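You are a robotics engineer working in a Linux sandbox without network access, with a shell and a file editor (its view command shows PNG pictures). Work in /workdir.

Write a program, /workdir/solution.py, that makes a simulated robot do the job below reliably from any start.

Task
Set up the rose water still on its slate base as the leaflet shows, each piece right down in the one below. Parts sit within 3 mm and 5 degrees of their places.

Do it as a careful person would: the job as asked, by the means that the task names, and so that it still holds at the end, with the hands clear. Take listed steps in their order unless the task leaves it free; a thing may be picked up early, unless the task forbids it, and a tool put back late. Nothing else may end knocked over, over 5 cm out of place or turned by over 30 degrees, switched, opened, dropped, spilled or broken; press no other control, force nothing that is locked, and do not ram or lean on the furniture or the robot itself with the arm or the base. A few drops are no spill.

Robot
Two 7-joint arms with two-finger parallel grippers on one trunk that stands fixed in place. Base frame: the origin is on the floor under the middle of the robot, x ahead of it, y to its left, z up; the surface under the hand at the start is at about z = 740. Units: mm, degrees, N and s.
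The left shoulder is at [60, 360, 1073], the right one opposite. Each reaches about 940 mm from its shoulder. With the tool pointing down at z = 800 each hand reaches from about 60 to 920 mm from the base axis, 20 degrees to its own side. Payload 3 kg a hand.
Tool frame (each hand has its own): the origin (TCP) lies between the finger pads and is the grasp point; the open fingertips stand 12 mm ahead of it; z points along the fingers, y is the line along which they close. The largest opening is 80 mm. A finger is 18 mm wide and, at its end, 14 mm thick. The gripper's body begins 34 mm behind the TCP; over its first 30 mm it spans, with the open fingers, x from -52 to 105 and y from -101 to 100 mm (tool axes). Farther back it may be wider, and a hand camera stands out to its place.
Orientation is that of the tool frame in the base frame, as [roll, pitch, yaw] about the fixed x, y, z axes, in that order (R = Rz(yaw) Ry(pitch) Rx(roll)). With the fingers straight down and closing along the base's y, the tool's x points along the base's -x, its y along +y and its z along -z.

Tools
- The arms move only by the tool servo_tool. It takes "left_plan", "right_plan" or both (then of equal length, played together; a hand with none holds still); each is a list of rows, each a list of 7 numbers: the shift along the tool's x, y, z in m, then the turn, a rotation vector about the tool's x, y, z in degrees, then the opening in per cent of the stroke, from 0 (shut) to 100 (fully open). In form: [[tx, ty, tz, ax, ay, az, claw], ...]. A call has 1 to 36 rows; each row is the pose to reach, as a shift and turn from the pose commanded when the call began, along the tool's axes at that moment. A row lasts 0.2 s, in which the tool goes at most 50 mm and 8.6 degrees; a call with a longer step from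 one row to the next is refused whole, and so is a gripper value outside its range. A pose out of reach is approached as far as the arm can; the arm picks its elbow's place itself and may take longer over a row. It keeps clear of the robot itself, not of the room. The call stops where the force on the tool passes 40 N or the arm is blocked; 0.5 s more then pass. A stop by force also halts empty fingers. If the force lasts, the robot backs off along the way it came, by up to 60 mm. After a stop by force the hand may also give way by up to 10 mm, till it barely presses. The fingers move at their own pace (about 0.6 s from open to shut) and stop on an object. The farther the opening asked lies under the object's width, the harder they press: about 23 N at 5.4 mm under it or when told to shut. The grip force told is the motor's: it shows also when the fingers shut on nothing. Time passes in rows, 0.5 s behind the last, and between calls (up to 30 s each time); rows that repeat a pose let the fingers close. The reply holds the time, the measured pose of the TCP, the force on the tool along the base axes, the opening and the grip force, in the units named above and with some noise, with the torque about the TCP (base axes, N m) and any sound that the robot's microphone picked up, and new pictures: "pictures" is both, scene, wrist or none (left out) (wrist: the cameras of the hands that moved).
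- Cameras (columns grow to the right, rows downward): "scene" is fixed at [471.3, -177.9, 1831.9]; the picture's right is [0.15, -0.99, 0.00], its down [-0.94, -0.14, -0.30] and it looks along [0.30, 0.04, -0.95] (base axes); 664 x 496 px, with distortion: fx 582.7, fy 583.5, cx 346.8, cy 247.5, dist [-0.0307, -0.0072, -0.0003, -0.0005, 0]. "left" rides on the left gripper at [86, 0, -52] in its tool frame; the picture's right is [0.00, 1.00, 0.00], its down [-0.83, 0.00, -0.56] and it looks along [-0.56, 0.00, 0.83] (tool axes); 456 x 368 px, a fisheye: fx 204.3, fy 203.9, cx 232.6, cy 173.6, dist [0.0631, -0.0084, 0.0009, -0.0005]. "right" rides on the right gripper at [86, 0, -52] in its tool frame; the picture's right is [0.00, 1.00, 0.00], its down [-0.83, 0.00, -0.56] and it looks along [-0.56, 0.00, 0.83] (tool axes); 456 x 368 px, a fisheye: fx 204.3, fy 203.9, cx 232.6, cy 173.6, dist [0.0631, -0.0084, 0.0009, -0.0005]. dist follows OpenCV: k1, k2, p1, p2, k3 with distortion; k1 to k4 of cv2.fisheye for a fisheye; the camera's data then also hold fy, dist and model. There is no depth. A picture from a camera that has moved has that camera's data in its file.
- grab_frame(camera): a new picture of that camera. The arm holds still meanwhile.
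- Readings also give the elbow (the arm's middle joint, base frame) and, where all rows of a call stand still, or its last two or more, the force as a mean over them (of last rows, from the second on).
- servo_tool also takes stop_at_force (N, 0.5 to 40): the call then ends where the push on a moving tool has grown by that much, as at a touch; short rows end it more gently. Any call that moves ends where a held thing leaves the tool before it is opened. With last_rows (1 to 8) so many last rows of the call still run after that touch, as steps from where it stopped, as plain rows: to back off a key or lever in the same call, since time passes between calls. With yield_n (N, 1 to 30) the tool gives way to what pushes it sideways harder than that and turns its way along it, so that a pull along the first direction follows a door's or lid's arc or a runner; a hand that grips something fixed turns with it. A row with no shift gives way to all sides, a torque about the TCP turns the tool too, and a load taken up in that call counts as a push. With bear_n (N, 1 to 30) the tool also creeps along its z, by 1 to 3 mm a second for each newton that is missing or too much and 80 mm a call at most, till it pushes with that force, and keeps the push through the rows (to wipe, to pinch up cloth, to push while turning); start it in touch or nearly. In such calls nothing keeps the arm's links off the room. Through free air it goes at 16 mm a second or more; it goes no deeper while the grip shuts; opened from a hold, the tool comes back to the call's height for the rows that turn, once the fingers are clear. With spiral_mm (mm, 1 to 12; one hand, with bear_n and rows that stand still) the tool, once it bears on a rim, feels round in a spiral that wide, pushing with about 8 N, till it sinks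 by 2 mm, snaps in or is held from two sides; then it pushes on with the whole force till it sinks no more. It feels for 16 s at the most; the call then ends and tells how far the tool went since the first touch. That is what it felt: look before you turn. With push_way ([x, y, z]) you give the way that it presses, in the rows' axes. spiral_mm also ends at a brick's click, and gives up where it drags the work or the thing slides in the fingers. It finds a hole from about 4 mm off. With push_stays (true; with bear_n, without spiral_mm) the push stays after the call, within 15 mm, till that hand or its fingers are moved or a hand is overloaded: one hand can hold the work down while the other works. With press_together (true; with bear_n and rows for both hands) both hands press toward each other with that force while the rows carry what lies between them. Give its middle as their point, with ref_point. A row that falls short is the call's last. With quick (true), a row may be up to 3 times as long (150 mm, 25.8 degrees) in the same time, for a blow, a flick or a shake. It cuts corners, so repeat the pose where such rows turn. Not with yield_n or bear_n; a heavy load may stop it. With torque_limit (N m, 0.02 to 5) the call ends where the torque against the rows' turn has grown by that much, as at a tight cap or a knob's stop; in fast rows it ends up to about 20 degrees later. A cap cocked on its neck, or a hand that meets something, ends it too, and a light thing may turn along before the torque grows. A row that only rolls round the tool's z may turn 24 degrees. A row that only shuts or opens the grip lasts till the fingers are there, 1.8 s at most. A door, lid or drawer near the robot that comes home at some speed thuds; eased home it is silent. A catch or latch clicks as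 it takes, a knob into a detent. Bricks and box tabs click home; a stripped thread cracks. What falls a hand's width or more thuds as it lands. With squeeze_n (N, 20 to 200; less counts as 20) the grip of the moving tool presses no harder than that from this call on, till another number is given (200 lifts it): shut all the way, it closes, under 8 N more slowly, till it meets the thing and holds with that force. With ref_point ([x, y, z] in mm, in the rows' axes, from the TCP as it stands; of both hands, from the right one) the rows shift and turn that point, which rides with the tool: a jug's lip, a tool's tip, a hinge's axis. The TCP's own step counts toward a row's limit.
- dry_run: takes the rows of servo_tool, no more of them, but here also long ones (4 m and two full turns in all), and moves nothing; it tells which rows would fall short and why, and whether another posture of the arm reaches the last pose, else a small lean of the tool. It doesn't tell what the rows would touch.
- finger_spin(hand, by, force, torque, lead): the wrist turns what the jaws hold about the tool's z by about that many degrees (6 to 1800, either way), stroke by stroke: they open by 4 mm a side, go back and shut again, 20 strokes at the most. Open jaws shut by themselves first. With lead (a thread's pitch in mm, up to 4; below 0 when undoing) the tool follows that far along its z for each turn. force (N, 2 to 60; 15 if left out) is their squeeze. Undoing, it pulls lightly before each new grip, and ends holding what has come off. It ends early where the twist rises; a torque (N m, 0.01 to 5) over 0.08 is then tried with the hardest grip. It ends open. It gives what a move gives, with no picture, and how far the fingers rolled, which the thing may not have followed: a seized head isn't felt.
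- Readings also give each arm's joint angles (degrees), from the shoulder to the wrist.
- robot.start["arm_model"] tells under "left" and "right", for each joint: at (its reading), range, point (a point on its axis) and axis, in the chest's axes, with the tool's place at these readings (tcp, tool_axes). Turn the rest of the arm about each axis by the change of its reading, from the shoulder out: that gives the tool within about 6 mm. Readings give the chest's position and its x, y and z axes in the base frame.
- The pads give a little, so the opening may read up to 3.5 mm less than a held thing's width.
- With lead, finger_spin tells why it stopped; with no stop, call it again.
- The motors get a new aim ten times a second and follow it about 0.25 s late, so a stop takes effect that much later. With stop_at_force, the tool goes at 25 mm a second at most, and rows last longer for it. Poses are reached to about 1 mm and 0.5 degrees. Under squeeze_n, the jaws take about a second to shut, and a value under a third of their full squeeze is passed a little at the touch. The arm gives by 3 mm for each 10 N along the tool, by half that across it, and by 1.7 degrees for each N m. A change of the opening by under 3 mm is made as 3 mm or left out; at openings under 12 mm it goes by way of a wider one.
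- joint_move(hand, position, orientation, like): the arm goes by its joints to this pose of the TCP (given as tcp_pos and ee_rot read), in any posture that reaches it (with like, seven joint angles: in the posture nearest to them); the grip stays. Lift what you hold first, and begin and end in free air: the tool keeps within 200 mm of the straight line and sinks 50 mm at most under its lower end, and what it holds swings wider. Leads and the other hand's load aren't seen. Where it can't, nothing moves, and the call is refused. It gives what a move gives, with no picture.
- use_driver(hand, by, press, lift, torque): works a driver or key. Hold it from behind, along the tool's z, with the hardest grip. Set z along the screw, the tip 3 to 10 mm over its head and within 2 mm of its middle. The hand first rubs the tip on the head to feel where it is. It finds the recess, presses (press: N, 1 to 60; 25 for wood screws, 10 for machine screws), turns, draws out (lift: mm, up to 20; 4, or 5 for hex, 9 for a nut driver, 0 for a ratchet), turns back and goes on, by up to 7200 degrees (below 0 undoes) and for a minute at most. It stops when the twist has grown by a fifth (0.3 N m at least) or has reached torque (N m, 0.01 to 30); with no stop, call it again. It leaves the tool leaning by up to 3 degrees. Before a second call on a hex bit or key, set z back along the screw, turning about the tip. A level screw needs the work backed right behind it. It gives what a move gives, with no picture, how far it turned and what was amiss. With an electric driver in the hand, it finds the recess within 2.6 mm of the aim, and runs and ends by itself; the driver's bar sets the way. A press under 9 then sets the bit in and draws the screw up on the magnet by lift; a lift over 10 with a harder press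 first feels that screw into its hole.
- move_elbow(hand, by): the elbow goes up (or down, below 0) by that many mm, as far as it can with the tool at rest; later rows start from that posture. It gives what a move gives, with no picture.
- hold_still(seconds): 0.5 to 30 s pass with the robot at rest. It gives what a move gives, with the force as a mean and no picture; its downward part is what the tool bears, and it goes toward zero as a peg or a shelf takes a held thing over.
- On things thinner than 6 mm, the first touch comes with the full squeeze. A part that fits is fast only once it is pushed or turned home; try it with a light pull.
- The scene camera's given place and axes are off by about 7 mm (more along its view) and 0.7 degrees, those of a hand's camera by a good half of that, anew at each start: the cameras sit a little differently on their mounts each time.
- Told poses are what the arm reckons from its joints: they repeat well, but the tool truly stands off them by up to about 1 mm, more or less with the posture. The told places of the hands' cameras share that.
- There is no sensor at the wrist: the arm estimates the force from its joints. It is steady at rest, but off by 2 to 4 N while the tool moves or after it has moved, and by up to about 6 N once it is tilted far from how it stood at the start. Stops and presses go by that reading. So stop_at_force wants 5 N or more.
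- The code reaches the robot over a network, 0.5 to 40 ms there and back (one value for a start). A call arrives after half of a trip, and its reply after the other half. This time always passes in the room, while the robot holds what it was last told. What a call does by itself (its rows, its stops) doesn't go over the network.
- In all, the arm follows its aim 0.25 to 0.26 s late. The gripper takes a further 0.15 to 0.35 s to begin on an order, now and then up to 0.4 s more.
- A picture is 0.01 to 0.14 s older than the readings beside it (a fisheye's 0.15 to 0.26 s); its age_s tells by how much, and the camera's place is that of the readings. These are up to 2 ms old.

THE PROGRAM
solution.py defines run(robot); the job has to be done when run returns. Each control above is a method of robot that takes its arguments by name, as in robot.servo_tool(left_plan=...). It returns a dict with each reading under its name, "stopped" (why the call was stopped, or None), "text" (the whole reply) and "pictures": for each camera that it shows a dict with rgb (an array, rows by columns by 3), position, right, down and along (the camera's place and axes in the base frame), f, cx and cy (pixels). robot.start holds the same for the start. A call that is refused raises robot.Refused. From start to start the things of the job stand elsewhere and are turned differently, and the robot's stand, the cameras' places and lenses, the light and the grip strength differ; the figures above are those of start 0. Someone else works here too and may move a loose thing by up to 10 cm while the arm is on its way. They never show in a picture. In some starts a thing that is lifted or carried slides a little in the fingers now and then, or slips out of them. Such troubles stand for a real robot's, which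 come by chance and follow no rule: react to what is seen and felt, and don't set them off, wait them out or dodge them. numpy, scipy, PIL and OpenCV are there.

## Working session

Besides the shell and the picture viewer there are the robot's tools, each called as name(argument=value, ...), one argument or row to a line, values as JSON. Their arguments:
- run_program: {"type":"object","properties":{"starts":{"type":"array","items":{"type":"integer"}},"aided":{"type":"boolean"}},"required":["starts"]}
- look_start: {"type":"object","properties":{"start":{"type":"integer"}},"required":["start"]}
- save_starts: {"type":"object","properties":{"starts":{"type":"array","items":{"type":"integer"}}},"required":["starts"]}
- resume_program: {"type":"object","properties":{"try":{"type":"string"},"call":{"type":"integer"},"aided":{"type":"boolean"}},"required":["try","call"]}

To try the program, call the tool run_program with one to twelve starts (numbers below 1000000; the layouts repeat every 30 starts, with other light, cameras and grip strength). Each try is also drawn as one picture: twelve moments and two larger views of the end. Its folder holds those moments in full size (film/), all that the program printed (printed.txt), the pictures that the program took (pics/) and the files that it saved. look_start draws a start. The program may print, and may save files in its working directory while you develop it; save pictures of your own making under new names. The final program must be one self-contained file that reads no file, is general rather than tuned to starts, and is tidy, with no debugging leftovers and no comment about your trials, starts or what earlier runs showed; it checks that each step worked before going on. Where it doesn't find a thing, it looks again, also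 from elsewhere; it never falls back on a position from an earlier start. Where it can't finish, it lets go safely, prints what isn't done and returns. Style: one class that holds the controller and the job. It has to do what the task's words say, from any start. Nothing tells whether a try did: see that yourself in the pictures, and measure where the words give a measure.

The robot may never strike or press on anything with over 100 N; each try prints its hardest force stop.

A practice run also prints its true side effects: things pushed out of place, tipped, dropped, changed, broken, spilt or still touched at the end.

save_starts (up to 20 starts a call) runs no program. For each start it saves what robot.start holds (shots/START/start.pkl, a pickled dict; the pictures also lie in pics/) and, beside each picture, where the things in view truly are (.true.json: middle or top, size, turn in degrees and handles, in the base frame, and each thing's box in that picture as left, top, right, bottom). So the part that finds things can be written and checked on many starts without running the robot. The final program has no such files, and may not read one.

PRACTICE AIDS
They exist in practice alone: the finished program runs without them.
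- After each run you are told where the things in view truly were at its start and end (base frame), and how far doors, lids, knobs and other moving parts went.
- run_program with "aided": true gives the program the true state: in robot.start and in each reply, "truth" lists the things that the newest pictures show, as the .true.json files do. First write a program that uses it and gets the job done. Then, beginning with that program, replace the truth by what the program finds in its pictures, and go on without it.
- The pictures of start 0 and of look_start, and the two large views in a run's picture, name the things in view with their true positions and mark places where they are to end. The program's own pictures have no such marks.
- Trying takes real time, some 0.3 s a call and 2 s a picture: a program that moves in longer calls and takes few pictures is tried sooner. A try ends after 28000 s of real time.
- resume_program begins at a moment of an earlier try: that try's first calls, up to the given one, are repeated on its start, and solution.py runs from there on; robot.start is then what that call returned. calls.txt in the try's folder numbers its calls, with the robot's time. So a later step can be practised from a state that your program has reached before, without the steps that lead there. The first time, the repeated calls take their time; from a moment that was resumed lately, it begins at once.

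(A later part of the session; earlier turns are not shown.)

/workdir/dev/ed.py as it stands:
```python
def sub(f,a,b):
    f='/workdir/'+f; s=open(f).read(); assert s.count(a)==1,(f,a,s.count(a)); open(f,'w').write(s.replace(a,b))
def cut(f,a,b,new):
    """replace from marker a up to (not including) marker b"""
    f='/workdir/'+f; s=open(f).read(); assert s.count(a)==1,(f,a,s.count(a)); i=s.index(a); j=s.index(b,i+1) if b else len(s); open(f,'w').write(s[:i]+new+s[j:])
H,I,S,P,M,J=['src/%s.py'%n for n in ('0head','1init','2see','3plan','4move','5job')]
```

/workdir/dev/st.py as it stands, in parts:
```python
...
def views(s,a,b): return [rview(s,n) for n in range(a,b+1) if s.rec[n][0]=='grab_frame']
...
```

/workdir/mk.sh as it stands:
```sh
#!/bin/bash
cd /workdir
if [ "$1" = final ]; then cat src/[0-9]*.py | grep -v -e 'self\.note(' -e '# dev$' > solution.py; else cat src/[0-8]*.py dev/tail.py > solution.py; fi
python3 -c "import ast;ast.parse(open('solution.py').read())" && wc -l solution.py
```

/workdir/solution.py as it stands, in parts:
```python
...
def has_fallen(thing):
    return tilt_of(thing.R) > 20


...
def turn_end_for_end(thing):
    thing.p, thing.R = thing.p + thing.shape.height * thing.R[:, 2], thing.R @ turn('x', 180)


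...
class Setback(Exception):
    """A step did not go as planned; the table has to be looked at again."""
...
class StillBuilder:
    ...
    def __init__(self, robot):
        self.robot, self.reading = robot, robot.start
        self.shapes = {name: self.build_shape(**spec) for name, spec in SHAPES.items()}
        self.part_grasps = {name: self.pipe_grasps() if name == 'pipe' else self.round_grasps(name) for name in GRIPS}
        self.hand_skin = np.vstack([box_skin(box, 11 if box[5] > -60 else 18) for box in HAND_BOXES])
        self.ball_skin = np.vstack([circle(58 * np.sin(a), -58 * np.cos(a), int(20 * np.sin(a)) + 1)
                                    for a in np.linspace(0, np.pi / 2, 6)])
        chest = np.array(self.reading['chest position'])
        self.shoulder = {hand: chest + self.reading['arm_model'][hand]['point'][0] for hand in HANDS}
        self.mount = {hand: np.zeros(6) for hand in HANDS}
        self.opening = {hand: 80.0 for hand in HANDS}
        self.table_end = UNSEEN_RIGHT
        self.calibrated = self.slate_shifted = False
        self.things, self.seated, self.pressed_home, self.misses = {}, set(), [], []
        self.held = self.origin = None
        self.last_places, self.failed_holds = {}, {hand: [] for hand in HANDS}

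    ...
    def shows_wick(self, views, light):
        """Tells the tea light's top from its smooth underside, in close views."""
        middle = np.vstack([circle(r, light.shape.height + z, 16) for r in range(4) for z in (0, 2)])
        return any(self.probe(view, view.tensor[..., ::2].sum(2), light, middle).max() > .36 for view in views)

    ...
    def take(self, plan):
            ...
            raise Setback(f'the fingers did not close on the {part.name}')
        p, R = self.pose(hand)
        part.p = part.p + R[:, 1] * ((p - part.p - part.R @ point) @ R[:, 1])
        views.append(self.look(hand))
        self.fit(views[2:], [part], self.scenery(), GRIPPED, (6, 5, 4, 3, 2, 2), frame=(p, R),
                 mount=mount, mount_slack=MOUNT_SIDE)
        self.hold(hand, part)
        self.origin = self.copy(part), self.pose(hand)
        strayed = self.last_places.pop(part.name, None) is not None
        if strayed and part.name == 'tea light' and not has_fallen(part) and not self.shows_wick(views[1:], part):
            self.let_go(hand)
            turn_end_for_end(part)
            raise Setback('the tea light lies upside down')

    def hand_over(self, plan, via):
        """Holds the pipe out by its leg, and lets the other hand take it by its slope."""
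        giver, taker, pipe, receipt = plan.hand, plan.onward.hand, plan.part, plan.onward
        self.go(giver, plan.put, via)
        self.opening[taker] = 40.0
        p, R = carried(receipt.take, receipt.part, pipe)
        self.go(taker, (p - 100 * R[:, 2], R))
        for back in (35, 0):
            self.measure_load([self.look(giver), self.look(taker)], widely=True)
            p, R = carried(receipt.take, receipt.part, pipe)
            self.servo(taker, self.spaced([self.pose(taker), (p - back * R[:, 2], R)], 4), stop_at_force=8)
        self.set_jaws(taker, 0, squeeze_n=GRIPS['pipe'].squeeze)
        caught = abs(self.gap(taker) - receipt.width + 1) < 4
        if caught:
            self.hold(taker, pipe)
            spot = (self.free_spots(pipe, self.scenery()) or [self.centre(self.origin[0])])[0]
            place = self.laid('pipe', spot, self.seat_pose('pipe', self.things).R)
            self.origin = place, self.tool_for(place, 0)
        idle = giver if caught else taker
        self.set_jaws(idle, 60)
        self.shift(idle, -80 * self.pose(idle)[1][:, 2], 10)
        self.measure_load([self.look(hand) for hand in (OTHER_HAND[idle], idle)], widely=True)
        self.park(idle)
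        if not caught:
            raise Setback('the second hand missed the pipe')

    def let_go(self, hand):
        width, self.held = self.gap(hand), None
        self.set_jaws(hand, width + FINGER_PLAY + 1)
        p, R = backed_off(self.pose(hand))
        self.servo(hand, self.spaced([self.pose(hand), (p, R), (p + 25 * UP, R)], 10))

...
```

```bash
cd /workdir && cat > dev/e44.py <<'E'
from ed import *
sub(I,"        self.things, self.seated, self.pressed_home, self.misses = {}, set(), [], []\n",
      "        self.things, self.seated, self.handled, self.pressed_home, self.misses = {}, set(), set(), [], []\n")
cut(J,"        strayed = self.last_places.pop(","    def hand_over(",'''        self.last_places.pop(part.name, None)
        may_be_upturned = part.name == 'tea light' and part.name in self.handled and not has_fallen(part)
        self.handled.add(part.name)
        if may_be_upturned and not self.shows_wick(views[1:], part):
            self.let_go(hand)
            turn_end_for_end(part)
            raise Setback('the tea light lies upside down')

''')
E
cd dev && python3 e44.py && cd .. && ./mk.sh final && awk 'length>120' solution.py | wc -l && diff dev/final_037.py solution.py | cut -c1-125 | head -190
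```

```text
2012 solution.py
0
114c114
<     ('tea light', [(18.5, 38)], [(8, 38)], 20),
---
>     ('tea light', [(18.5, 38)], [(8, 38), (1.5, 38)], 20),
122a123
> DRUMS = ('stove sleeve', 'petal column')
133a135
> SETTLING_ON_SIDE = 18
147c149
< FAINT_MATCH, GOOD_MATCH, SURE_MATCH = .25, .38, .47
---
> FAINT_MATCH, GOOD_MATCH, SURE_MATCH, FULL_MATCH = .25, .38, .47, .7
252a255,262
> def is_upturned(thing):
>     return thing.shape.round and tilt_of(thing.R) > 150
> 
> 
> def turn_end_for_end(thing):
>     thing.p, thing.R = thing.p + thing.shape.height * thing.R[:, 2], thing.R @ turn('x', 180)
> 
> 
298c308
<         self.things, self.seated, self.pressed_home, self.misses = {}, set(), [], []
---
>         self.things, self.seated, self.handled, self.pressed_home, self.misses = {}, set(), set(), [], []
753c763,779
<             cooler.p, cooler.R = cooler.p + cooler.shape.height * cooler.R[:, 2], cooler.R @ turn('x', 180)
---
>             turn_end_for_end(cooler)
> 
>     def probe(self, view, image, thing, points):
>         """An image's values at points that are given in a thing's frame; 0 for those out of sight."""
>         points = thing.p + points @ thing.R.T
>         uv = self.project(view, points)
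>         return sample(image, uv[None])[0] * self.in_sight(view, points, uv)
> 
>     def shows_white_top(self, views, light):
>         """Tells the tea light from the empty ring, whose edges are much the same."""
>         top = circle(12, light.shape.height, 8)
>         return any(self.probe(view, self.colour_maps(view)['white'], light, top).mean() > .5 for view in views)
> 
>     def shows_wick(self, views, light):
>         """Tells the tea light's top from its smooth underside, in close views."""
>         middle = np.vstack([circle(r, light.shape.height + z, 16) for r in range(4) for z in (0, 2)])
>         return any(self.probe(view, view.tensor[..., ::2].sum(2), light, middle).max() > .36 for view in views)
889c915,916
<         For a part at the limit of the arm's reach there are also some with only the pads' front corners on it.
---
>         For a part at the limit of the arm's reach there are also some with only the pads' front corners on it,
>         and for a drum that lies there some by its two ends.
891c918,921
<         grasps = []
---
>         shape, grasps = self.shapes[name], []
>         for side in (-90, 90) if name in DRUMS else ():
>             p, R = np.array([7 - shape.radius, 0, shape.height / 2]), turn('y', 90) @ turn('z', side)
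>             grasps.append(self.grasp(name, p, R, shape.height, 2 * RELAY_COST, []))
921,923c951,955
<     @staticmethod
<     def eased(name, grasp):
<         """The grasp as it stands when the part is let go while still tipped on the edge of its foot."""
---
>     def eased(self, name, grasp, upturned):
>         """The grasp as it stands when the part is let go while still tipped on an edge.
> 
>         From there a fallen part drops onto its foot, and an upturned one onto its side.
>         """
925,926c957,959
<         edge = np.array([side * SHAPES[name]['rims'][0][0], 0, 0])
<         tip = turn('y', side * np.clip(grasp.lean - 26, 0, TILTS[name].settling))
---
>         edge = np.array([side * SHAPES[name]['rims'][0][0], 0, self.shapes[name].height * upturned])
>         most = SETTLING_ON_SIDE if upturned else TILTS[name].settling
>         tip = turn('y', side * np.clip(grasp.lean - 90 * upturned - 26, 0, most))
975c1008
<         righting = has_fallen(part) and is_upright(target)
---
>         righting = has_fallen(part) and (is_upright(target) or is_upturned(part) and not is_upturned(target))
977c1010
<             puts = [self.eased(part.name, g) for g in grasps] if righting else grasps
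---
>             puts = [self.eased(part.name, g, is_upturned(part)) for g in grasps] if righting else grasps
1181c1214,1215
<             return cheapest([relay, self.plan_turn(part, now, lambda laid: self.plan_righting(laid, now))])
---
>             return (cheapest([relay, self.plan_turn(part, now, lambda laid: self.plan_righting(laid, now))])
>                     or self.plan_removal(part, now))
1475,1478c1509,1510
<     def still_there(self, views, name, least=SURE_MATCH):
<         """Tells whether a known thing shows where it stood."""
<         if name not in self.things:
<             return False
---
>     def remeasured(self, views, name):
>         """A known thing as the views show it about where it stood."""
1481c1513,1514
<         return trial.match * self.trust(trial, views) > least
---
>         trial.match *= self.trust(trial, views)
>         return trial
1483,1486c1516,1522
<     def check_still(self, views, layer):
<         """Follows the slate if it was moved, and strikes off the seated parts that are gone."""
<         before = self.things['slate']
<         if not self.still_there(views, 'slate'):
---
>     def still_there(self, views, name, least=SURE_MATCH):
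>         return name in self.things and self.remeasured(views, name).match > least
> 
>     def follow_slate(self, views, layer):
>         """Follows the slate if it was moved. Slid along its length, it still matches in part where it stood."""
>         before, slate = self.things['slate'], self.remeasured(views, 'slate')
>         if slate.match < FULL_MATCH:
1488,1493c1524,1532
<             for slate in self.search(views, layer, 'slate', [], stances):
<                 if slate.match > GOOD_MATCH:
<                     swing = slate.R @ before.R.T
<                     for thing in [self.things[name] for name in (*RINGS, *self.seated)]:
<                         thing.p, thing.R = slate.p + swing @ (thing.p - before.p), swing @ thing.R
<                     self.things['slate'] = slate
---
>             slate = max([slate] + self.search(views, layer, 'slate', [], stances), key=lambda t: t.match)
>         if slate.match > GOOD_MATCH and np.linalg.norm(slate.p - before.p) + angle_between(slate.R, before.R) > 4:
>             swing = slate.R @ before.R.T
>             for thing in [self.things[name] for name in (*RINGS, *self.seated)]:
>                 thing.p, thing.R = slate.p + swing @ (thing.p - before.p), swing @ thing.R
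>             self.things['slate'] = slate
> 
>     def check_still(self, views):
>         """Strikes off the seated parts that are gone."""
1514,1517c1553,1558
<         if part.match > SURE_MATCH:
<             self.things[name] = target if self.agree(part, target, 3, 3) else part
<             self.things[name].match = part.match
<         return part.match > SURE_MATCH
---
>         sunk = part.shape.round and part.p[2] < target.p[2] - 4
>         if part.match < SURE_MATCH or sunk or name == 'tea light' and not self.shows_white_top(views, part):
>             return False
>         self.things[name] = target if self.agree(part, target, 3, 3) else part
>         self.things[name].match = part.match
>         return True
1578c1619,1620
<         self.check_still(views, layer)
---
>         self.follow_slate(views, layer)
>         self.check_still(views)
1640c1682,1683
<         self.fit([self.look(hand)], [part], self.scenery(), GRIPPED, (6, 5, 4, 3, 2, 2), frame=(p, R),
---
>         views.append(self.look(hand))
>         self.fit(views[2:], [part], self.scenery(), GRIPPED, (6, 5, 4, 3, 2, 2), frame=(p, R),
1644a1688,1693
>         may_be_upturned = part.name == 'tea light' and part.name in self.handled and not has_fallen(part)
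>         self.handled.add(part.name)
>         if may_be_upturned and not self.shows_wick(views[1:], part):
>             self.let_go(hand)
>             turn_end_for_end(part)
>             raise Setback('the tea light lies upside down')
```

```bash
cd /workdir && cp solution.py dev/final_042.py && rm -rf dev/src_042 && cp -r src dev/src_042 && grep -n -i -e 'truth' -e 'note(' -e 'pickle' -e 'open(' -e '# dev' solution.py | head; tail -8 solution.py
```

```text
            if fruitless == MOST_FRUITLESS:
                break
        self.retire()
        print(f'Not done: {", ".join(self.remaining())}.' if self.remaining() else 'The still is set up.')


def run(robot):
    StillBuilder(robot).run()
```

run_program(
  starts=[165,166,167,168,169,170,171,172,173,174,175,176],
)

```text
start 165: the program ran to its end; ended at 423 s after 241 calls; force stops 0; side effects: none; picture: runs/042_start165/film.png
truly, at the start (base frame, mm): slate base middle [780.0, 2.0, 754.0], turned 89.0 degrees; tea light middle [668.0, 46.0, 748.0], turned 163.0 degrees; stove sleeve middle [606.0, 127.0, 762.0], turned -76.0 degrees; copper boiler middle [709.0, 317.0, 786.0], turned -15.0 degrees; petal column middle [709.0, 194.0, 768.0], turned 59.0 degrees; onion head middle [912.0, 174.0, 770.0], turned 164.0 degrees; rose water bottle middle [654.0, -80.0, 782.0], turned 39.0 degrees; coil cooler middle [649.0, -284.0, 792.0], turned 172.0 degrees; swan neck pipe middle [755.0, -283.0, 802.0], turned -100.0 degrees; cooler block middle [630.0, -185.0, 753.0], turned -90.0 degrees; pipe rest middle [755.0, -283.0, 777.0], turned -100.0 degrees; name plate middle [660.0, 500.0, 765.0], turned -90.0 degrees; plate block middle [660.0, 500.0, 750.0], turned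 -90.0 degrees; leaflet middle [945.0, -371.0, 873.0], turned -84.0 degrees; rose head middle [651.0, 606.0, 788.0], turned -50.0 degrees; glass dome middle [800.0, 555.0, 822.0], turned -90.0 degrees
truly, at the end (base frame, mm): slate base middle [780.0, 2.0, 754.0], turned 89.0 degrees; stove sleeve middle [779.0, -54.0, 778.0], turned -76.0 degrees; copper boiler middle [779.0, -54.0, 839.0], turned -27.0 degrees; petal column middle [780.0, -55.0, 903.0], turned 59.0 degrees; onion head middle [780.0, -54.0, 951.0], turned 159.0 degrees; rose water bottle middle [782.0, 67.0, 798.0], turned 1.0 degrees; coil cooler middle [782.0, 66.0, 877.0], turned -152.0 degrees; swan neck pipe middle [782.0, 7.0, 966.0], turned 87.0 degrees; name plate middle [660.0, 500.0, 765.0], turned -90.0 degrees; plate block middle [660.0, 500.0, 750.0], turned -90.0 degrees; rose block middle [650.0, 605.0, 755.0], turned -90.0 degrees; cooler block middle [630.0, -185.0, 753.0], turned -90.0 degrees
Setback: the onion head slipped out of the fingers.
The still is set up.

start 166: the program ran to its end; ended at 351 s after 205 calls; force stops 0; side effects: none; picture: runs/042_start166/film.png
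truly, at the start (base frame, mm): slate base middle [771.0, -65.0, 754.0], turned -100.0 degrees; tea light middle [557.0, -23.0, 748.0], turned -167.0 degrees; stove sleeve middle [610.0, 48.0, 762.0], turned -97.0 degrees; copper boiler middle [669.0, 266.0, 786.0], turned 156.0 degrees; petal column middle [676.0, 141.0, 768.0], turned -155.0 degrees; onion head middle [874.0, 142.0, 770.0], turned 1.0 degrees; rose water bottle middle [601.0, -117.0, 782.0], turned 116.0 degrees; coil cooler middle [664.0, -406.0, 792.0], turned -163.0 degrees; swan neck pipe middle [795.0, -343.0, 802.0], turned -60.0 degrees; name plate middle [660.0, 400.0, 765.0], turned -90.0 degrees; plate block middle [660.0, 400.0, 750.0], turned -90.0 degrees; cooler block middle [630.0, -285.0, 753.0], turned -90.0 degrees; rose head middle [651.0, 506.0, 788.0], turned -50.0 degrees; rose block middle [650.0, 505.0, 755.0], turned -90.0 degrees; glass dome middle [800.0, 455.0, 822.0], turned -90.0 degrees
truly, at the end (base frame, mm): slate base middle [771.0, -65.0, 754.0], turned -100.0 degrees; stove sleeve middle [782.0, -11.0, 778.0], turned -97.0 degrees; copper boiler middle [782.0, -12.0, 839.0], turned 156.0 degrees; petal column middle [782.0, -11.0, 903.0], turned -155.0 degrees; onion head middle [782.0, -10.0, 951.0], turned 1.0 degrees; rose water bottle middle [760.0, -129.0, 798.0], turned 116.0 degrees; coil cooler middle [760.0, -129.0, 877.0], turned -163.0 degrees; swan neck pipe middle [771.0, -70.0, 966.0], turned -100.0 degrees; rose head middle [651.0, 506.0, 788.0], turned -50.0 degrees; cooler block middle [630.0, -285.0, 753.0], turned -90.0 degrees; rose block middle [650.0, 505.0, 755.0], turned -90.0 degrees; name plate middle [660.0, 400.0, 765.0],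 turned -90.0 degrees; plate block middle [660.0, 400.0, 750.0], turned -90.0 degrees
The still is set up.

start 167: the program ran to its end; ended at 431 s after 264 calls; force stops 0; side effects: none; picture: runs/042_start167/film.png
truly, at the start (base frame, mm): slate base middle [778.0, -83.0, 754.0], turned -83.0 degrees; tea light middle [586.0, -11.0, 748.0], turned -109.0 degrees; stove sleeve middle [632.0, 71.0, 762.0], turned 143.0 degrees; copper boiler middle [667.0, 195.0, 786.0], turned -20.0 degrees; petal column middle [868.0, 226.0, 768.0], turned 90.0 degrees; onion head middle [862.0, 140.0, 770.0], turned 146.0 degrees; rose water bottle middle [623.0, -217.0, 782.0], turned -76.0 degrees; coil cooler middle [645.0, -319.0, 802.0], turned -89.0 degrees; swan neck pipe middle [806.0, -357.0, 802.0], turned -101.0 degrees; cooler block middle [645.0, -319.0, 753.0], turned -89.0 degrees; name plate middle [660.0, 400.0, 765.0], turned -90.0 degrees; plate block middle [660.0, 400.0, 750.0], turned -90.0 degrees; rose head middle [651.0, 506.0, 788.0], turned -50.0 degrees; glass dome middle [800.0, 455.0, 822.0], turned -90.0 degrees; pipe rest middle [806.0, -356.0, 777.0], turned -101.0 degrees; rose block middle [650.0, 505.0, 755.0], turned -90.0 degrees
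truly, at the end (base frame, mm): slate base middle [778.0, -83.0, 754.0], turned -83.0 degrees; stove sleeve middle [772.0, -29.0, 778.0], turned 144.0 degrees; copper boiler middle [771.0, -30.0, 839.0], turned -21.0 degrees; petal column middle [771.0, -30.0, 903.0], turned 102.0 degrees; onion head middle [772.0, -30.0, 951.0], turned 144.0 degrees; rose water bottle middle [785.0, -148.0, 798.0], turned 21.0 degrees; coil cooler middle [786.0, -148.0, 877.0], turned -90.0 degrees; swan neck pipe middle [779.0, -89.0, 966.0], turned -83.0 degrees; rose head middle [651.0, 506.0, 788.0], turned -50.0 degrees; cooler block middle [645.0, -319.0, 753.0], turned -89.0 degrees; rose block middle [650.0, 505.0, 755.0], turned -90.0 degrees; name plate middle [660.0, 400.0, 765.0], turned -90.0 degrees; plate block middle [660.0, 400.0, 750.0], turned -90.0 degrees
Setback: the onion head slipped out of the fingers.
Setback: the onion head slipped out of the fingers.
The still is set up.

start 168: the program ran to its end; ended at 332 s after 195 calls; force stops 0; side effects: none; picture: runs/042_start168/film.png
truly, at the start (base frame, mm): slate base middle [767.0, -76.0, 754.0], turned -89.0 degrees; tea light middle [576.0, 85.0, 748.0], turned 112.0 degrees; stove sleeve middle [606.0, 292.0, 762.0], turned -154.0 degrees; copper boiler middle [693.0, 136.0, 786.0], turned 154.0 degrees; petal column middle [891.0, 132.0, 768.0], turned 103.0 degrees; onion head middle [695.0, 259.0, 770.0], turned -176.0 degrees; rose water bottle middle [643.0, -76.0, 782.0], turned -95.0 degrees; coil cooler middle [633.0, -388.0, 792.0], turned 64.0 degrees; swan neck pipe middle [750.0, -339.0, 802.0], turned -90.0 degrees; name plate middle [660.0, 400.0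, 765.0], turned -90.0 degrees; cooler block middle [630.0, -285.0, 753.0], turned -90.0 degrees; plate block middle [660.0, 400.0, 750.0], turned -90.0 degrees; pipe rest middle [750.0, -339.0, 777.0], turned -90.0 degrees; rose head middle [651.0, 506.0, 788.0], turned -50.0 degrees; glass dome middle [800.0, 455.0, 822.0], turned -90.0 degrees; rose block middle [650.0, 505.0, 755.0], turned -90.0 degrees
truly, at the end (base frame, mm): slate base middle [767.0, -76.0, 754.0], turned -89.0 degrees; stove sleeve middle [766.0, -21.0, 778.0], turned -154.0 degrees; copper boiler middle [766.0, -21.0, 839.0], turned 151.0 degrees; petal column middle [765.0, -22.0, 903.0], turned 91.0 degrees; onion head middle [766.0, -21.0, 951.0], turned -177.0 degrees; rose water bottle middle [768.0, -142.0, 798.0], turned -95.0 degrees; coil cooler middle [767.0, -141.0, 877.0], turned 64.0 degrees; swan neck pipe middle [766.0, -81.0, 966.0], turned -89.0 degrees; rose head middle [651.0, 506.0, 788.0], turned -50.0 degrees; cooler block middle [630.0, -285.0, 753.0], turned -90.0 degrees; rose block middle [650.0, 505.0, 755.0], turned -90.0 degrees; name plate middle [660.0, 400.0, 765.0], turned -90.0 degrees; plate block middle [660.0, 400.0, 750.0], turned -90.0 degrees; pipe rest middle [750.0, -339.0, 777.0], turned -90.0 degrees
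The still is set up.

start 169: the program ran to its end; ended at 336 s after 192 calls; force stops 0; side effects: none; picture: runs/042_start169/film.png
truly, at the start (base frame, mm): slate base middle [820.0, 130.0, 754.0], turned 179.0 degrees; tea light middle [589.0, 162.0, 748.0], turned -101.0 degrees; stove sleeve middle [594.0, 253.0, 762.0], turned -117.0 degrees; copper boiler middle [612.0, 428.0, 786.0], turned -28.0 degrees; petal column middle [783.0, 251.0, 768.0], turned -16.0 degrees; onion head middle [737.0, 435.0, 770.0], turned 90.0 degrees; rose water bottle middle [613.0, 29.0, 782.0], turned 82.0 degrees; coil cooler middle [602.0, -214.0, 792.0], turned -84.0 degrees; swan neck pipe middle [717.0, -111.0, 802.0], turned -97.0 degrees; cooler block middle [630.0, -85.0, 753.0], turned -90.0 degrees; pipe rest middle [717.0, -111.0, 777.0], turned -97.0 degrees
truly, at the end (base frame, mm): slate base middle [820.0, 130.0, 754.0], turned 179.0 degrees; stove sleeve middle [876.0, 130.0, 778.0], turned -117.0 degrees; copper boiler middle [876.0, 130.0, 839.0], turned -40.0 degrees; petal column middle [876.0, 131.0, 903.0], turned -15.0 degrees; onion head middle [876.0, 132.0, 951.0], turned 78.0 degrees; rose water bottle middle [755.0, 132.0, 798.0], turned 82.0 degrees; coil cooler middle [755.0, 132.0, 877.0], turned -84.0 degrees; swan neck pipe middle [816.0, 132.0, 966.0], turned -180.0 degrees; rose head middle [651.0, 706.0, 788.0], turned -50.0 degrees; name plate middle [660.0, 600.0, 765.0], turned -90.0 degrees; plate block middle [660.0, 600.0, 750.0], turned -90.0 degrees; rose block middle [650.0, 705.0, 755.0], turned -90.0 degrees
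The still is set up.

start 170: the program ran to its end; ended at 489 s after 281 calls; force stops 0; side effects: none; picture: runs/042_start170/film.png
truly, at the start (base frame, mm): slate base middle [752.0, 53.0, 754.0], turned 92.0 degrees; tea light middle [590.0, 118.0, 748.0], turned 31.0 degrees; stove sleeve middle [596.0, 212.0, 762.0], turned -101.0 degrees; copper boiler middle [657.0, 333.0, 786.0], turned 151.0 degrees; petal column middle [825.0, 244.0, 768.0], turned 117.0 degrees; onion head middle [819.0, 366.0, 770.0], turned -170.0 degrees; rose water bottle middle [629.0, -43.0, 782.0], turned -33.0 degrees; coil cooler middle [912.0, -141.0, 792.0], turned 38.0 degrees; swan neck pipe middle [768.0, -229.0, 802.0], turned -79.0 degrees; pipe rest middle [768.0, -228.0, 777.0], turned -79.0 degrees; cooler block middle [630.0, -135.0, 753.0], turned -90.0 degrees; name plate middle [660.0, 550.0, 765.0], turned -90.0 degrees; plate block middle [660.0, 550.0, 750.0], turned -90.0 degrees
truly, at the end (base frame, mm): slate base middle [752.0, 53.0, 754.0], turned 92.0 degrees; stove sleeve middle [754.0, -2.0, 778.0], turned -101.0 degrees; copper boiler middle [754.0, -1.0, 839.0], turned 151.0 degrees; petal column middle [754.0, -2.0, 903.0], turned 118.0 degrees; onion head middle [754.0, -2.0, 951.0], turned -170.0 degrees; rose water bottle middle [751.0, 118.0, 798.0], turned -56.0 degrees; coil cooler middle [751.0, 118.0, 877.0], turned -10.0 degrees; swan neck pipe middle [753.0, 59.0, 966.0], turned 92.0 degrees; rose head middle [651.0, 656.0, 788.0], turned -50.0 degrees; name plate middle [660.0, 550.0, 765.0], turned -90.0 degrees; plate block middle [660.0, 550.0, 750.0], turned -90.0 degrees; rose block middle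 [650.0, 655.0, 755.0], turned -90.0 degrees; cooler block middle [630.0, -135.0, 753.0], turned -90.0 degrees
Setback: the coil cooler does not sit right.
The still is set up.

start 171: the program ran to its end; ended at 324 s after 185 calls; force stops 0; side effects: none; picture: runs/042_start171/film.png
truly, at the start (base frame, mm): slate base middle [788.0, 64.0, 754.0], turned -89.0 degrees; tea light middle [623.0, 177.0, 748.0], turned 63.0 degrees; stove sleeve middle [719.0, 437.0, 762.0], turned -154.0 degrees; copper boiler middle [684.0, 305.0, 786.0], turned -109.0 degrees; petal column middle [876.0, 258.0, 768.0], turned 126.0 degrees; onion head middle [877.0, 415.0, 770.0], turned -131.0 degrees; rose water bottle middle [670.0, 30.0, 782.0], turned -90.0 degrees; coil cooler middle [613.0, -268.0, 792.0], turned 103.0 degrees; swan neck pipe middle [803.0, -220.0, 802.0], turned -126.0 degrees; cooler block middle [630.0, -135.0, 753.0], turned -90.0 degrees; pipe rest middle [803.0, -220.0, 777.0], turned -126.0 degrees; name plate middle [660.0, 550.0, 765.0], turned -90.0 degrees; plate block middle [660.0, 550.0, 750.0], turned -90.0 degrees; leaflet middle [1015.0, -174.0, 873.0], turned -99.0 degrees; rose head middle [651.0, 656.0, 788.0], turned -50.0 degrees
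truly, at the end (base frame, mm): slate base middle [788.0, 64.0, 754.0], turned -89.0 degrees; stove sleeve middle [788.0, 118.0, 778.0], turned -154.0 degrees; copper boiler middle [788.0, 118.0, 839.0], turned -109.0 degrees; petal column middle [788.0, 118.0, 903.0], turned 114.0 degrees; onion head middle [788.0, 118.0, 951.0], turned -145.0 degrees; rose water bottle middle [789.0, -1.0, 798.0], turned -90.0 degrees; coil cooler middle [790.0, -1.0, 877.0], turned 128.0 degrees; swan neck pipe middle [789.0, 58.0, 966.0], turned -89.0 degrees; rose head middle [651.0, 656.0, 788.0], turned -50.0 degrees; name plate middle [660.0, 550.0, 765.0], turned -90.0 degrees; plate block middle [660.0, 550.0, 750.0], turned -90.0 degrees; rose block middle [650.0, 655.0, 755.0], turned -90.0 degrees; cooler block middle [630.0, -135.0, 753.0], turned -90.0 degrees
The still is set up.

start 172: the program ran to its end; ended at 415 s after 247 calls; force stops 0; side effects: none; picture: runs/042_start172/film.png
truly, at the start (base frame, mm): slate base middle [791.0, 39.0, 754.0], turned -173.0 degrees; tea light middle [666.0, -103.0, 748.0], turned 164.0 degrees; stove sleeve middle [657.0, 255.0, 762.0], turned -25.0 degrees; copper boiler middle [785.0, 216.0, 786.0], turned 152.0 degrees; petal column middle [680.0, 358.0, 768.0], turned -136.0 degrees; onion head middle [588.0, 24.0, 770.0], turned 94.0 degrees; rose water bottle middle [746.0, -139.0, 782.0], turned 89.0 degrees; coil cooler middle [833.0, -122.0, 792.0], turned 127.0 degrees; swan neck pipe middle [720.0, -268.0, 802.0], turned -98.0 degrees; cooler block middle [630.0, -185.0, 753.0], turned -90.0 degrees; pipe rest middle [720.0, -268.0, 777.0], turned -98.0 degrees; name plate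 middle [660.0, 500.0, 765.0], turned -90.0 degrees; plate block middle [660.0, 500.0, 750.0], turned -90.0 degrees; rose head middle [651.0, 606.0, 788.0], turned -50.0 degrees; glass dome middle [800.0, 555.0, 822.0], turned -90.0 degrees
truly, at the end (base frame, mm): slate base middle [791.0, 39.0, 754.0], turned -173.0 degrees; stove sleeve middle [846.0, 46.0, 778.0], turned -73.0 degrees; copper boiler middle [847.0, 47.0, 839.0], turned 140.0 degrees; petal column middle [846.0, 47.0, 903.0], turned -160.0 degrees; onion head middle [845.0, 47.0, 951.0], turned 94.0 degrees; rose water bottle middle [726.0, 32.0, 798.0], turned 76.0 degrees; coil cooler middle [726.0, 32.0, 877.0], turned 128.0 degrees; swan neck pipe middle [785.0, 40.0, 966.0], turned -172.0 degrees; name plate middle [660.0, 500.0, 765.0], turned -90.0 degrees; plate block middle [660.0, 500.0, 750.0], turned -90.0 degrees; rose block middle [650.0, 605.0, 755.0], turned -90.0 degrees; cooler block middle [630.0, -185.0, 753.0], turned -90.0 degrees; pipe rest middle [720.0, -268.0, 777.0], turned -99.0 degrees
Setback: the tea light slipped out of the fingers.
The still is set up.

start 173: the program ran to its end; ended at 352 s after 201 calls; force stops 0; side effects: none; picture: runs/042_start173/film.png
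truly, at the start (base frame, mm): slate base middle [761.0, -111.0, 754.0], turned -93.0 degrees; tea light middle [628.0, 26.0, 748.0], turned 153.0 degrees; stove sleeve middle [665.0, 294.0, 762.0], turned 87.0 degrees; copper boiler middle [635.0, 122.0, 786.0], turned -100.0 degrees; petal column middle [836.0, 88.0, 768.0], turned -91.0 degrees; onion head middle [907.0, 198.0, 770.0], turned 87.0 degrees; rose water bottle middle [618.0, -183.0, 782.0], turned -60.0 degrees; coil cooler middle [618.0, -101.0, 792.0], turned -82.0 degrees; swan neck pipe middle [792.0, -340.0, 802.0], turned -98.0 degrees; cooler block middle [630.0, -285.0, 753.0], turned -90.0 degrees; pipe rest middle [792.0, -339.0, 777.0], turned -98.0 degrees; name plate middle [660.0, 400.0, 765.0], turned -90.0 degrees; plate block middle [660.0, 400.0, 750.0], turned -90.0 degrees; rose head middle [651.0, 506.0, 788.0], turned -50.0 degrees; glass dome middle [800.0, 455.0, 822.0], turned -90.0 degrees; leaflet middle [970.0, -358.0, 873.0], turned -83.0 degrees
truly, at the end (base frame, mm): slate base middle [761.0, -111.0, 754.0], turned -93.0 degrees; stove sleeve middle [764.0, -57.0, 778.0], turned 75.0 degrees; copper boiler middle [763.0, -57.0, 839.0], turned -99.0 degrees; petal column middle [763.0, -56.0, 903.0], turned -79.0 degrees; onion head middle [763.0, -57.0, 951.0], turned 75.0 degrees; rose water bottle middle [758.0, -177.0, 798.0], turned -60.0 degrees; coil cooler middle [758.0, -177.0, 877.0], turned -82.0 degrees; swan neck pipe middle [761.0, -118.0, 966.0], turned -92.0 degrees; rose head middle [651.0, 506.0, 788.0], turned -50.0 degrees; cooler block middle [630.0, -285.0, 753.0], turned -90.0 degrees; rose block middle [650.0, 505.0, 755.0], turned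 -90.0 degrees; name plate middle [660.0, 400.0, 765.0], turned -90.0 degrees; plate block middle [660.0, 400.0, 750.0], turned -90.0 degrees
The still is set up.

start 174: the program ran to its end; ended at 334 s after 196 calls; force stops 0; side effects: none; picture: runs/042_start174/film.png
truly, at the start (base frame, mm): slate base middle [783.0, -42.0, 754.0], turned -95.0 degrees; tea light middle [812.0, 149.0, 748.0], turned -82.0 degrees; stove sleeve middle [652.0, 243.0, 762.0], turned -106.0 degrees; copper boiler middle [610.0, 95.0, 786.0], turned -162.0 degrees; petal column middle [731.0, 151.0, 768.0], turned -16.0 degrees; onion head middle [920.0, 178.0, 770.0], turned 24.0 degrees; rose water bottle middle [630.0, -24.0, 782.0], turned 10.0 degrees; coil cooler middle [675.0, -448.0, 792.0], turned 21.0 degrees; swan neck pipe middle [780.0, -282.0, 802.0], turned -103.0 degrees; name plate middle [660.0, 400.0, 765.0], turned -90.0 degrees; plate block middle [660.0, 400.0, 750.0], turned -90.0 degrees; cooler block middle [630.0, -285.0, 753.0], turned -90.0 degrees; rose head middle [651.0, 506.0, 788.0], turned -50.0 degrees; pipe rest middle [781.0, -282.0, 777.0], turned -103.0 degrees; rose block middle [650.0, 505.0, 755.0], turned -90.0 degrees; glass dome middle [800.0, 455.0, 822.0], turned -90.0 degrees
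truly, at the end (base frame, mm): slate base middle [783.0, -42.0, 754.0], turned -95.0 degrees; stove sleeve middle [788.0, 12.0, 778.0], turned -81.0 degrees; copper boiler middle [787.0, 12.0, 839.0], turned -162.0 degrees; petal column middle [787.0, 12.0, 903.0], turned -15.0 degrees; onion head middle [786.0, 13.0, 951.0], turned 12.0 degrees; rose water bottle middle [778.0, -107.0, 798.0], turned 11.0 degrees; coil cooler middle [777.0, -106.0, 877.0], turned 20.0 degrees; swan neck pipe middle [782.0, -47.0, 966.0], turned -94.0 degrees; rose head middle [651.0, 506.0, 788.0], turned -50.0 degrees; cooler block middle [630.0, -285.0, 753.0], turned -90.0 degrees; rose block middle [650.0, 505.0, 755.0], turned -90.0 degrees; name plate middle [660.0, 400.0, 765.0], turned -90.0 degrees; plate block middle [660.0, 400.0, 750.0], turned -90.0 degrees
The still is set up.

start 175: the program ran to its end; ended at 379 s after 230 calls; force stops 0; side effects: none; picture: runs/042_start175/film.png
truly, at the start (base frame, mm): slate base middle [712.0, 5.0, 754.0], turned -86.0 degrees; tea light middle [829.0, 161.0, 748.0], turned 145.0 degrees; stove sleeve middle [821.0, 404.0, 762.0], turned 162.0 degrees; copper boiler middle [625.0, 323.0, 786.0], turned 65.0 degrees; petal column middle [578.0, 18.0, 768.0], turned -162.0 degrees; onion head middle [747.0, 262.0, 770.0], turned -80.0 degrees; rose water bottle middle [632.0, -275.0, 782.0], turned -164.0 degrees; coil cooler middle [609.0, -178.0, 802.0], turned -91.0 degrees; swan neck pipe middle [764.0, -273.0, 802.0], turned -93.0 degrees; cooler block middle [609.0, -178.0, 753.0], turned -91.0 degrees; pipe rest middle [764.0, -273.0, 777.0], turned -93.0 degrees; name plate middle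 [660.0, 500.0, 765.0], turned -90.0 degrees; leaflet middle [924.0, -330.0, 873.0], turned -87.0 degrees; plate block middle [660.0, 500.0, 750.0], turned -90.0 degrees
truly, at the end (base frame, mm): slate base middle [712.0, 5.0, 754.0], turned -86.0 degrees; stove sleeve middle [709.0, 60.0, 778.0], turned 162.0 degrees; copper boiler middle [709.0, 59.0, 839.0], turned 65.0 degrees; petal column middle [709.0, 60.0, 903.0], turned -162.0 degrees; onion head middle [708.0, 59.0, 951.0], turned -76.0 degrees; rose water bottle middle [715.0, -60.0, 798.0], turned -151.0 degrees; coil cooler middle [716.0, -60.0, 877.0], turned -91.0 degrees; swan neck pipe middle [712.0, -1.0, 966.0], turned -86.0 degrees; rose head middle [651.0, 606.0, 788.0], turned -50.0 degrees; name plate middle [660.0, 500.0, 765.0], turned -90.0 degrees; plate block middle [660.0, 500.0, 750.0], turned -90.0 degrees; rose block middle [650.0, 605.0, 755.0], turned -90.0 degrees; cooler block middle [609.0, -178.0, 753.0], turned -91.0 degrees
Setback: the stove sleeve slipped out of the fingers.
The still is set up.

start 176: the program ran to its end; ended at 338 s after 190 calls; force stops 0; side effects: none; picture: runs/042_start176/film.png
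truly, at the start (base frame, mm): slate base middle [783.0, -1.0, 754.0], turned 93.0 degrees; tea light middle [655.0, 72.0, 748.0], turned 101.0 degrees; stove sleeve middle [602.0, 151.0, 762.0], turned -33.0 degrees; copper boiler middle [657.0, 262.0, 786.0], turned 86.0 degrees; petal column middle [796.0, 229.0, 768.0], turned -107.0 degrees; onion head middle [617.0, 382.0, 770.0], turned -17.0 degrees; rose water bottle middle [643.0, -9.0, 782.0], turned 141.0 degrees; coil cooler middle [851.0, -206.0, 792.0], turned -174.0 degrees; swan neck pipe middle [756.0, -235.0, 802.0], turned -75.0 degrees; cooler block middle [630.0, -185.0, 753.0], turned -90.0 degrees; pipe rest middle [756.0, -235.0, 777.0], turned -75.0 degrees; name plate middle [660.0, 500.0, 765.0], turned -90.0 degrees; plate block middle [660.0, 500.0, 750.0], turned -90.0 degrees; rose head middle [651.0, 606.0, 788.0], turned -50.0 degrees; glass dome middle [800.0, 555.0, 822.0], turned -90.0 degrees; rose block middle [650.0, 605.0, 755.0], turned -90.0 degrees
truly, at the end (base frame, mm): slate base middle [783.0, -1.0, 754.0], turned 93.0 degrees; stove sleeve middle [786.0, -56.0, 778.0], turned -33.0 degrees; copper boiler middle [787.0, -57.0, 839.0], turned 74.0 degrees; petal column middle [786.0, -56.0, 903.0], turned -119.0 degrees; onion head middle [787.0, -56.0, 951.0], turned -40.0 degrees; rose water bottle middle [779.0, 65.0, 798.0], turned 142.0 degrees; coil cooler middle [780.0, 65.0, 877.0], turned -162.0 degrees; swan neck pipe middle [784.0, 5.0, 966.0], turned 93.0 degrees; rose head middle [651.0, 606.0, 788.0], turned -50.0 degrees; name plate middle [660.0, 500.0, 765.0], turned -90.0 degrees; plate block middle [660.0, 500.0, 750.0], turned -90.0 degrees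; rose block middle [650.0, 605.0, 755.0], turned -90.0 degrees; cooler block middle [630.0, -185.0, 753.0], turned -90.0 degrees
The still is set up.
```

```bash
cd /workdir && cmp solution.py dev/final_042.py && echo same && wc -l solution.py && python -m py_compile solution.py && echo compiles; grep -nE "truth|open\(|imwrite|pickle|debug|DEBUG|start [0-9]+" solution.py | head; ls -d runs/042* ; ls runs/042_start172 runs/042_start172/pics | head -150; cat runs/042_start172/printed.txt
```

```text
same
2012 solution.py
compiles
runs/042_start165
runs/042_start166
runs/042_start167
runs/042_start168
runs/042_start169
runs/042_start170
runs/042_start171
runs/042_start172
runs/042_start173
runs/042_start174
runs/042_start175
runs/042_start176
runs/042_start172:
calls.txt
film
film.png
pics
printed.txt
solution.py

runs/042_start172/pics:
000_left.json
000_left.png
000_right.json
000_right.png
000_scene.json
000_scene.png
004_left.json
004_left.png
006_left.json
006_left.png
008_left.json
008_left.png
011_left.json
011_left.png
016_right.json
016_right.png
018_right.json
018_right.png
020_right.json
020_right.png
023_right.json
023_right.png
025_right.json
025_right.png
028_right.json
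028_right.png
030_right.json
030_right.png
037_left.json
037_left.png
039_left.json
039_left.png
044_left.json
044_left.png
055_left.json
055_left.png
058_left.json
058_left.png
060_left.json
060_left.png
064_left.json
064_left.png
075_left.json
075_left.png
078_left.json
078_left.png
080_left.json
080_left.png
091_left.json
091_left.png
093_left.json
093_left.png
096_left.json
096_left.png
098_left.json
098_left.png
102_right.json
102_right.png
104_right.json
104_right.png
106_right.json
106_right.png
108_right.json
108_right.png
116_left.json
116_left.png
119_left.json
119_left.png
121_left.json
121_left.png
124_left.json
124_left.png
127_left.json
127_left.png
129_left.json
129_left.png
135_left.json
135_left.png
142_left.json
142_left.png
144_left.json
144_left.png
146_left.json
146_left.png
150_left.json
150_left.png
152_left.json
152_left.png
154_left.json
154_left.png
160_left.json
160_left.png
162_left.json
162_left.png
165_left.json
165_left.png
167_left.json
167_left.png
170_left.json
170_left.png
172_left.json
172_left.png
174_left.json
174_left.png
180_left.json
180_left.png
182_left.json
182_left.png
185_left.json
185_left.png
187_left.json
187_left.png
190_left.json
190_left.png
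192_left.json
192_left.png
195_left.json
195_left.png
200_left.json
200_left.png
202_left.json
202_left.png
205_left.json
205_left.png
207_left.json
207_left.png
210_left.json
210_left.png
212_left.json
212_left.png
214_left.json
214_left.png
220_left.json
220_left.png
223_right.json
223_right.png
226_right.json
226_right.png
228_right.json
228_right.png
231_right.json
Setback: the tea light slipped out of the fingers.
The still is set up.
```

```bash
cd /workdir && for d in runs/042_start*; do cmp -s $d/solution.py solution.py && echo -n "same " ; echo "$d: $(tr '\n' '|' < $d/printed.txt)"; done; cut -c1-170 runs/042_start172/calls.txt | sed -n 1,110p; ls runs/042_start172/film
```

```text
same runs/042_start165: Setback: the onion head slipped out of the fingers.|The still is set up.|
same runs/042_start166: The still is set up.|
same runs/042_start167: Setback: the onion head slipped out of the fingers.|Setback: the onion head slipped out of the fingers.|The still is set up.|
same runs/042_start168: The still is set up.|
same runs/042_start169: The still is set up.|
same runs/042_start170: Setback: the coil cooler does not sit right.|The still is set up.|
same runs/042_start171: The still is set up.|
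same runs/042_start172: Setback: the tea light slipped out of the fingers.|The still is set up.|
same runs/042_start173: The still is set up.|
same runs/042_start174: The still is set up.|
same runs/042_start175: Setback: the stove sleeve slipped out of the fingers.|The still is set up.|
same runs/042_start176: The still is set up.|
1 3.3 s servo_tool
2 5.0 s servo_tool
3 5.1 s grab_frame
4 6.8 s servo_tool
5 6.8 s grab_frame
6 8.9 s servo_tool
7 9.0 s grab_frame
8 10.5 s servo_tool
9 10.6 s grab_frame
10 13.9 s servo_tool
11 14.8 s joint_move
12 16.7 s servo_tool
13 16.7 s grab_frame
14 18.4 s servo_tool
15 18.5 s grab_frame
16 20.6 s servo_tool
17 20.6 s grab_frame
18 22.2 s servo_tool
19 22.2 s grab_frame
20 26.9 s servo_tool
21 27.0 s grab_frame
22 29.9 s servo_tool
23 30.0 s grab_frame
24 32.9 s servo_tool
25 32.9 s grab_frame
26 37.1 s servo_tool
27 38.0 s joint_move
28 39.1 s joint_move
29 43.8 s servo_tool
30 43.8 s grab_frame
31 46.8 s servo_tool
32 46.8 s grab_frame
33 49.7 s servo_tool
34 51.2 s joint_move
35 52.6 s joint_move
36 52.6 s grab_frame
37 65.4 s servo_tool
38 66.2 s joint_move
39 66.9 s joint_move
40 67.6 s joint_move
41 68.5 s servo_tool
42 69.3 s joint_move
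43 70.0 s joint_move
44 70.7 s joint_move
45 70.8 s grab_frame
46 77.9 s servo_tool
47 77.9 s grab_frame
48 79.5 s servo_tool
49 79.5 s grab_frame
50 81.3 s servo_tool
51 83.2 s servo_tool
52 83.2 s grab_frame
53 84.6 s servo_tool
54 89.4 s servo_tool
55 90.7 s servo_tool
56 92.6 s servo_tool
57 94.8 s servo_tool
58 95.6 s joint_move
59 96.4 s joint_move
60 97.1 s joint_move
61 97.2 s grab_frame
62 104.5 s servo_tool
63 104.5 s grab_frame
64 106.3 s servo_tool
65 106.3 s grab_frame
66 108.1 s servo_tool
67 109.8 s servo_tool
68 111.3 s servo_tool
69 115.1 s servo_tool
70 116.3 s joint_move
71 117.4 s joint_move
72 119.1 s servo_tool
73 121.6 s servo_tool
74 121.6 s grab_frame
75 123.2 s servo_tool
76 123.2 s grab_frame
77 125.5 s servo_tool
78 125.5 s grab_frame
79 127.1 s servo_tool
80 127.1 s grab_frame
81 130.5 s servo_tool
82 132.6 s servo_tool
83 132.6 s grab_frame
84 134.2 s servo_tool
85 134.2 s grab_frame
86 136.5 s servo_tool
87 136.5 s grab_frame
88 138.1 s servo_tool
89 138.1 s grab_frame
90 143.6 s servo_tool
91 148.7 s servo_tool
92 152.0 s servo_tool
93 152.8 s joint_move
94 153.9 s joint_move
95 153.9 s grab_frame
96 161.3 s servo_tool
97 161.3 s grab_frame
98 163.1 s servo_tool
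99 163.1 s grab_frame
100 164.9 s servo_tool
101 168.2 s servo_tool
102 168.2 s grab_frame
103 170.4 s servo_tool
104 170.4 s grab_frame
105 171.9 s servo_tool
106 172.0 s grab_frame
107 174.0 s servo_tool
108 177.5 s servo_tool
109 178.6 s servo_tool
110 180.5 s servo_tool
00_0s.png
01_22s.png
02_44s.png
03_78s.png
04_95s.png
05_126s.png
06_152s.png
07_192s.png
08_227s.png
09_290s.png
10_343s.png
11_415s.png
```

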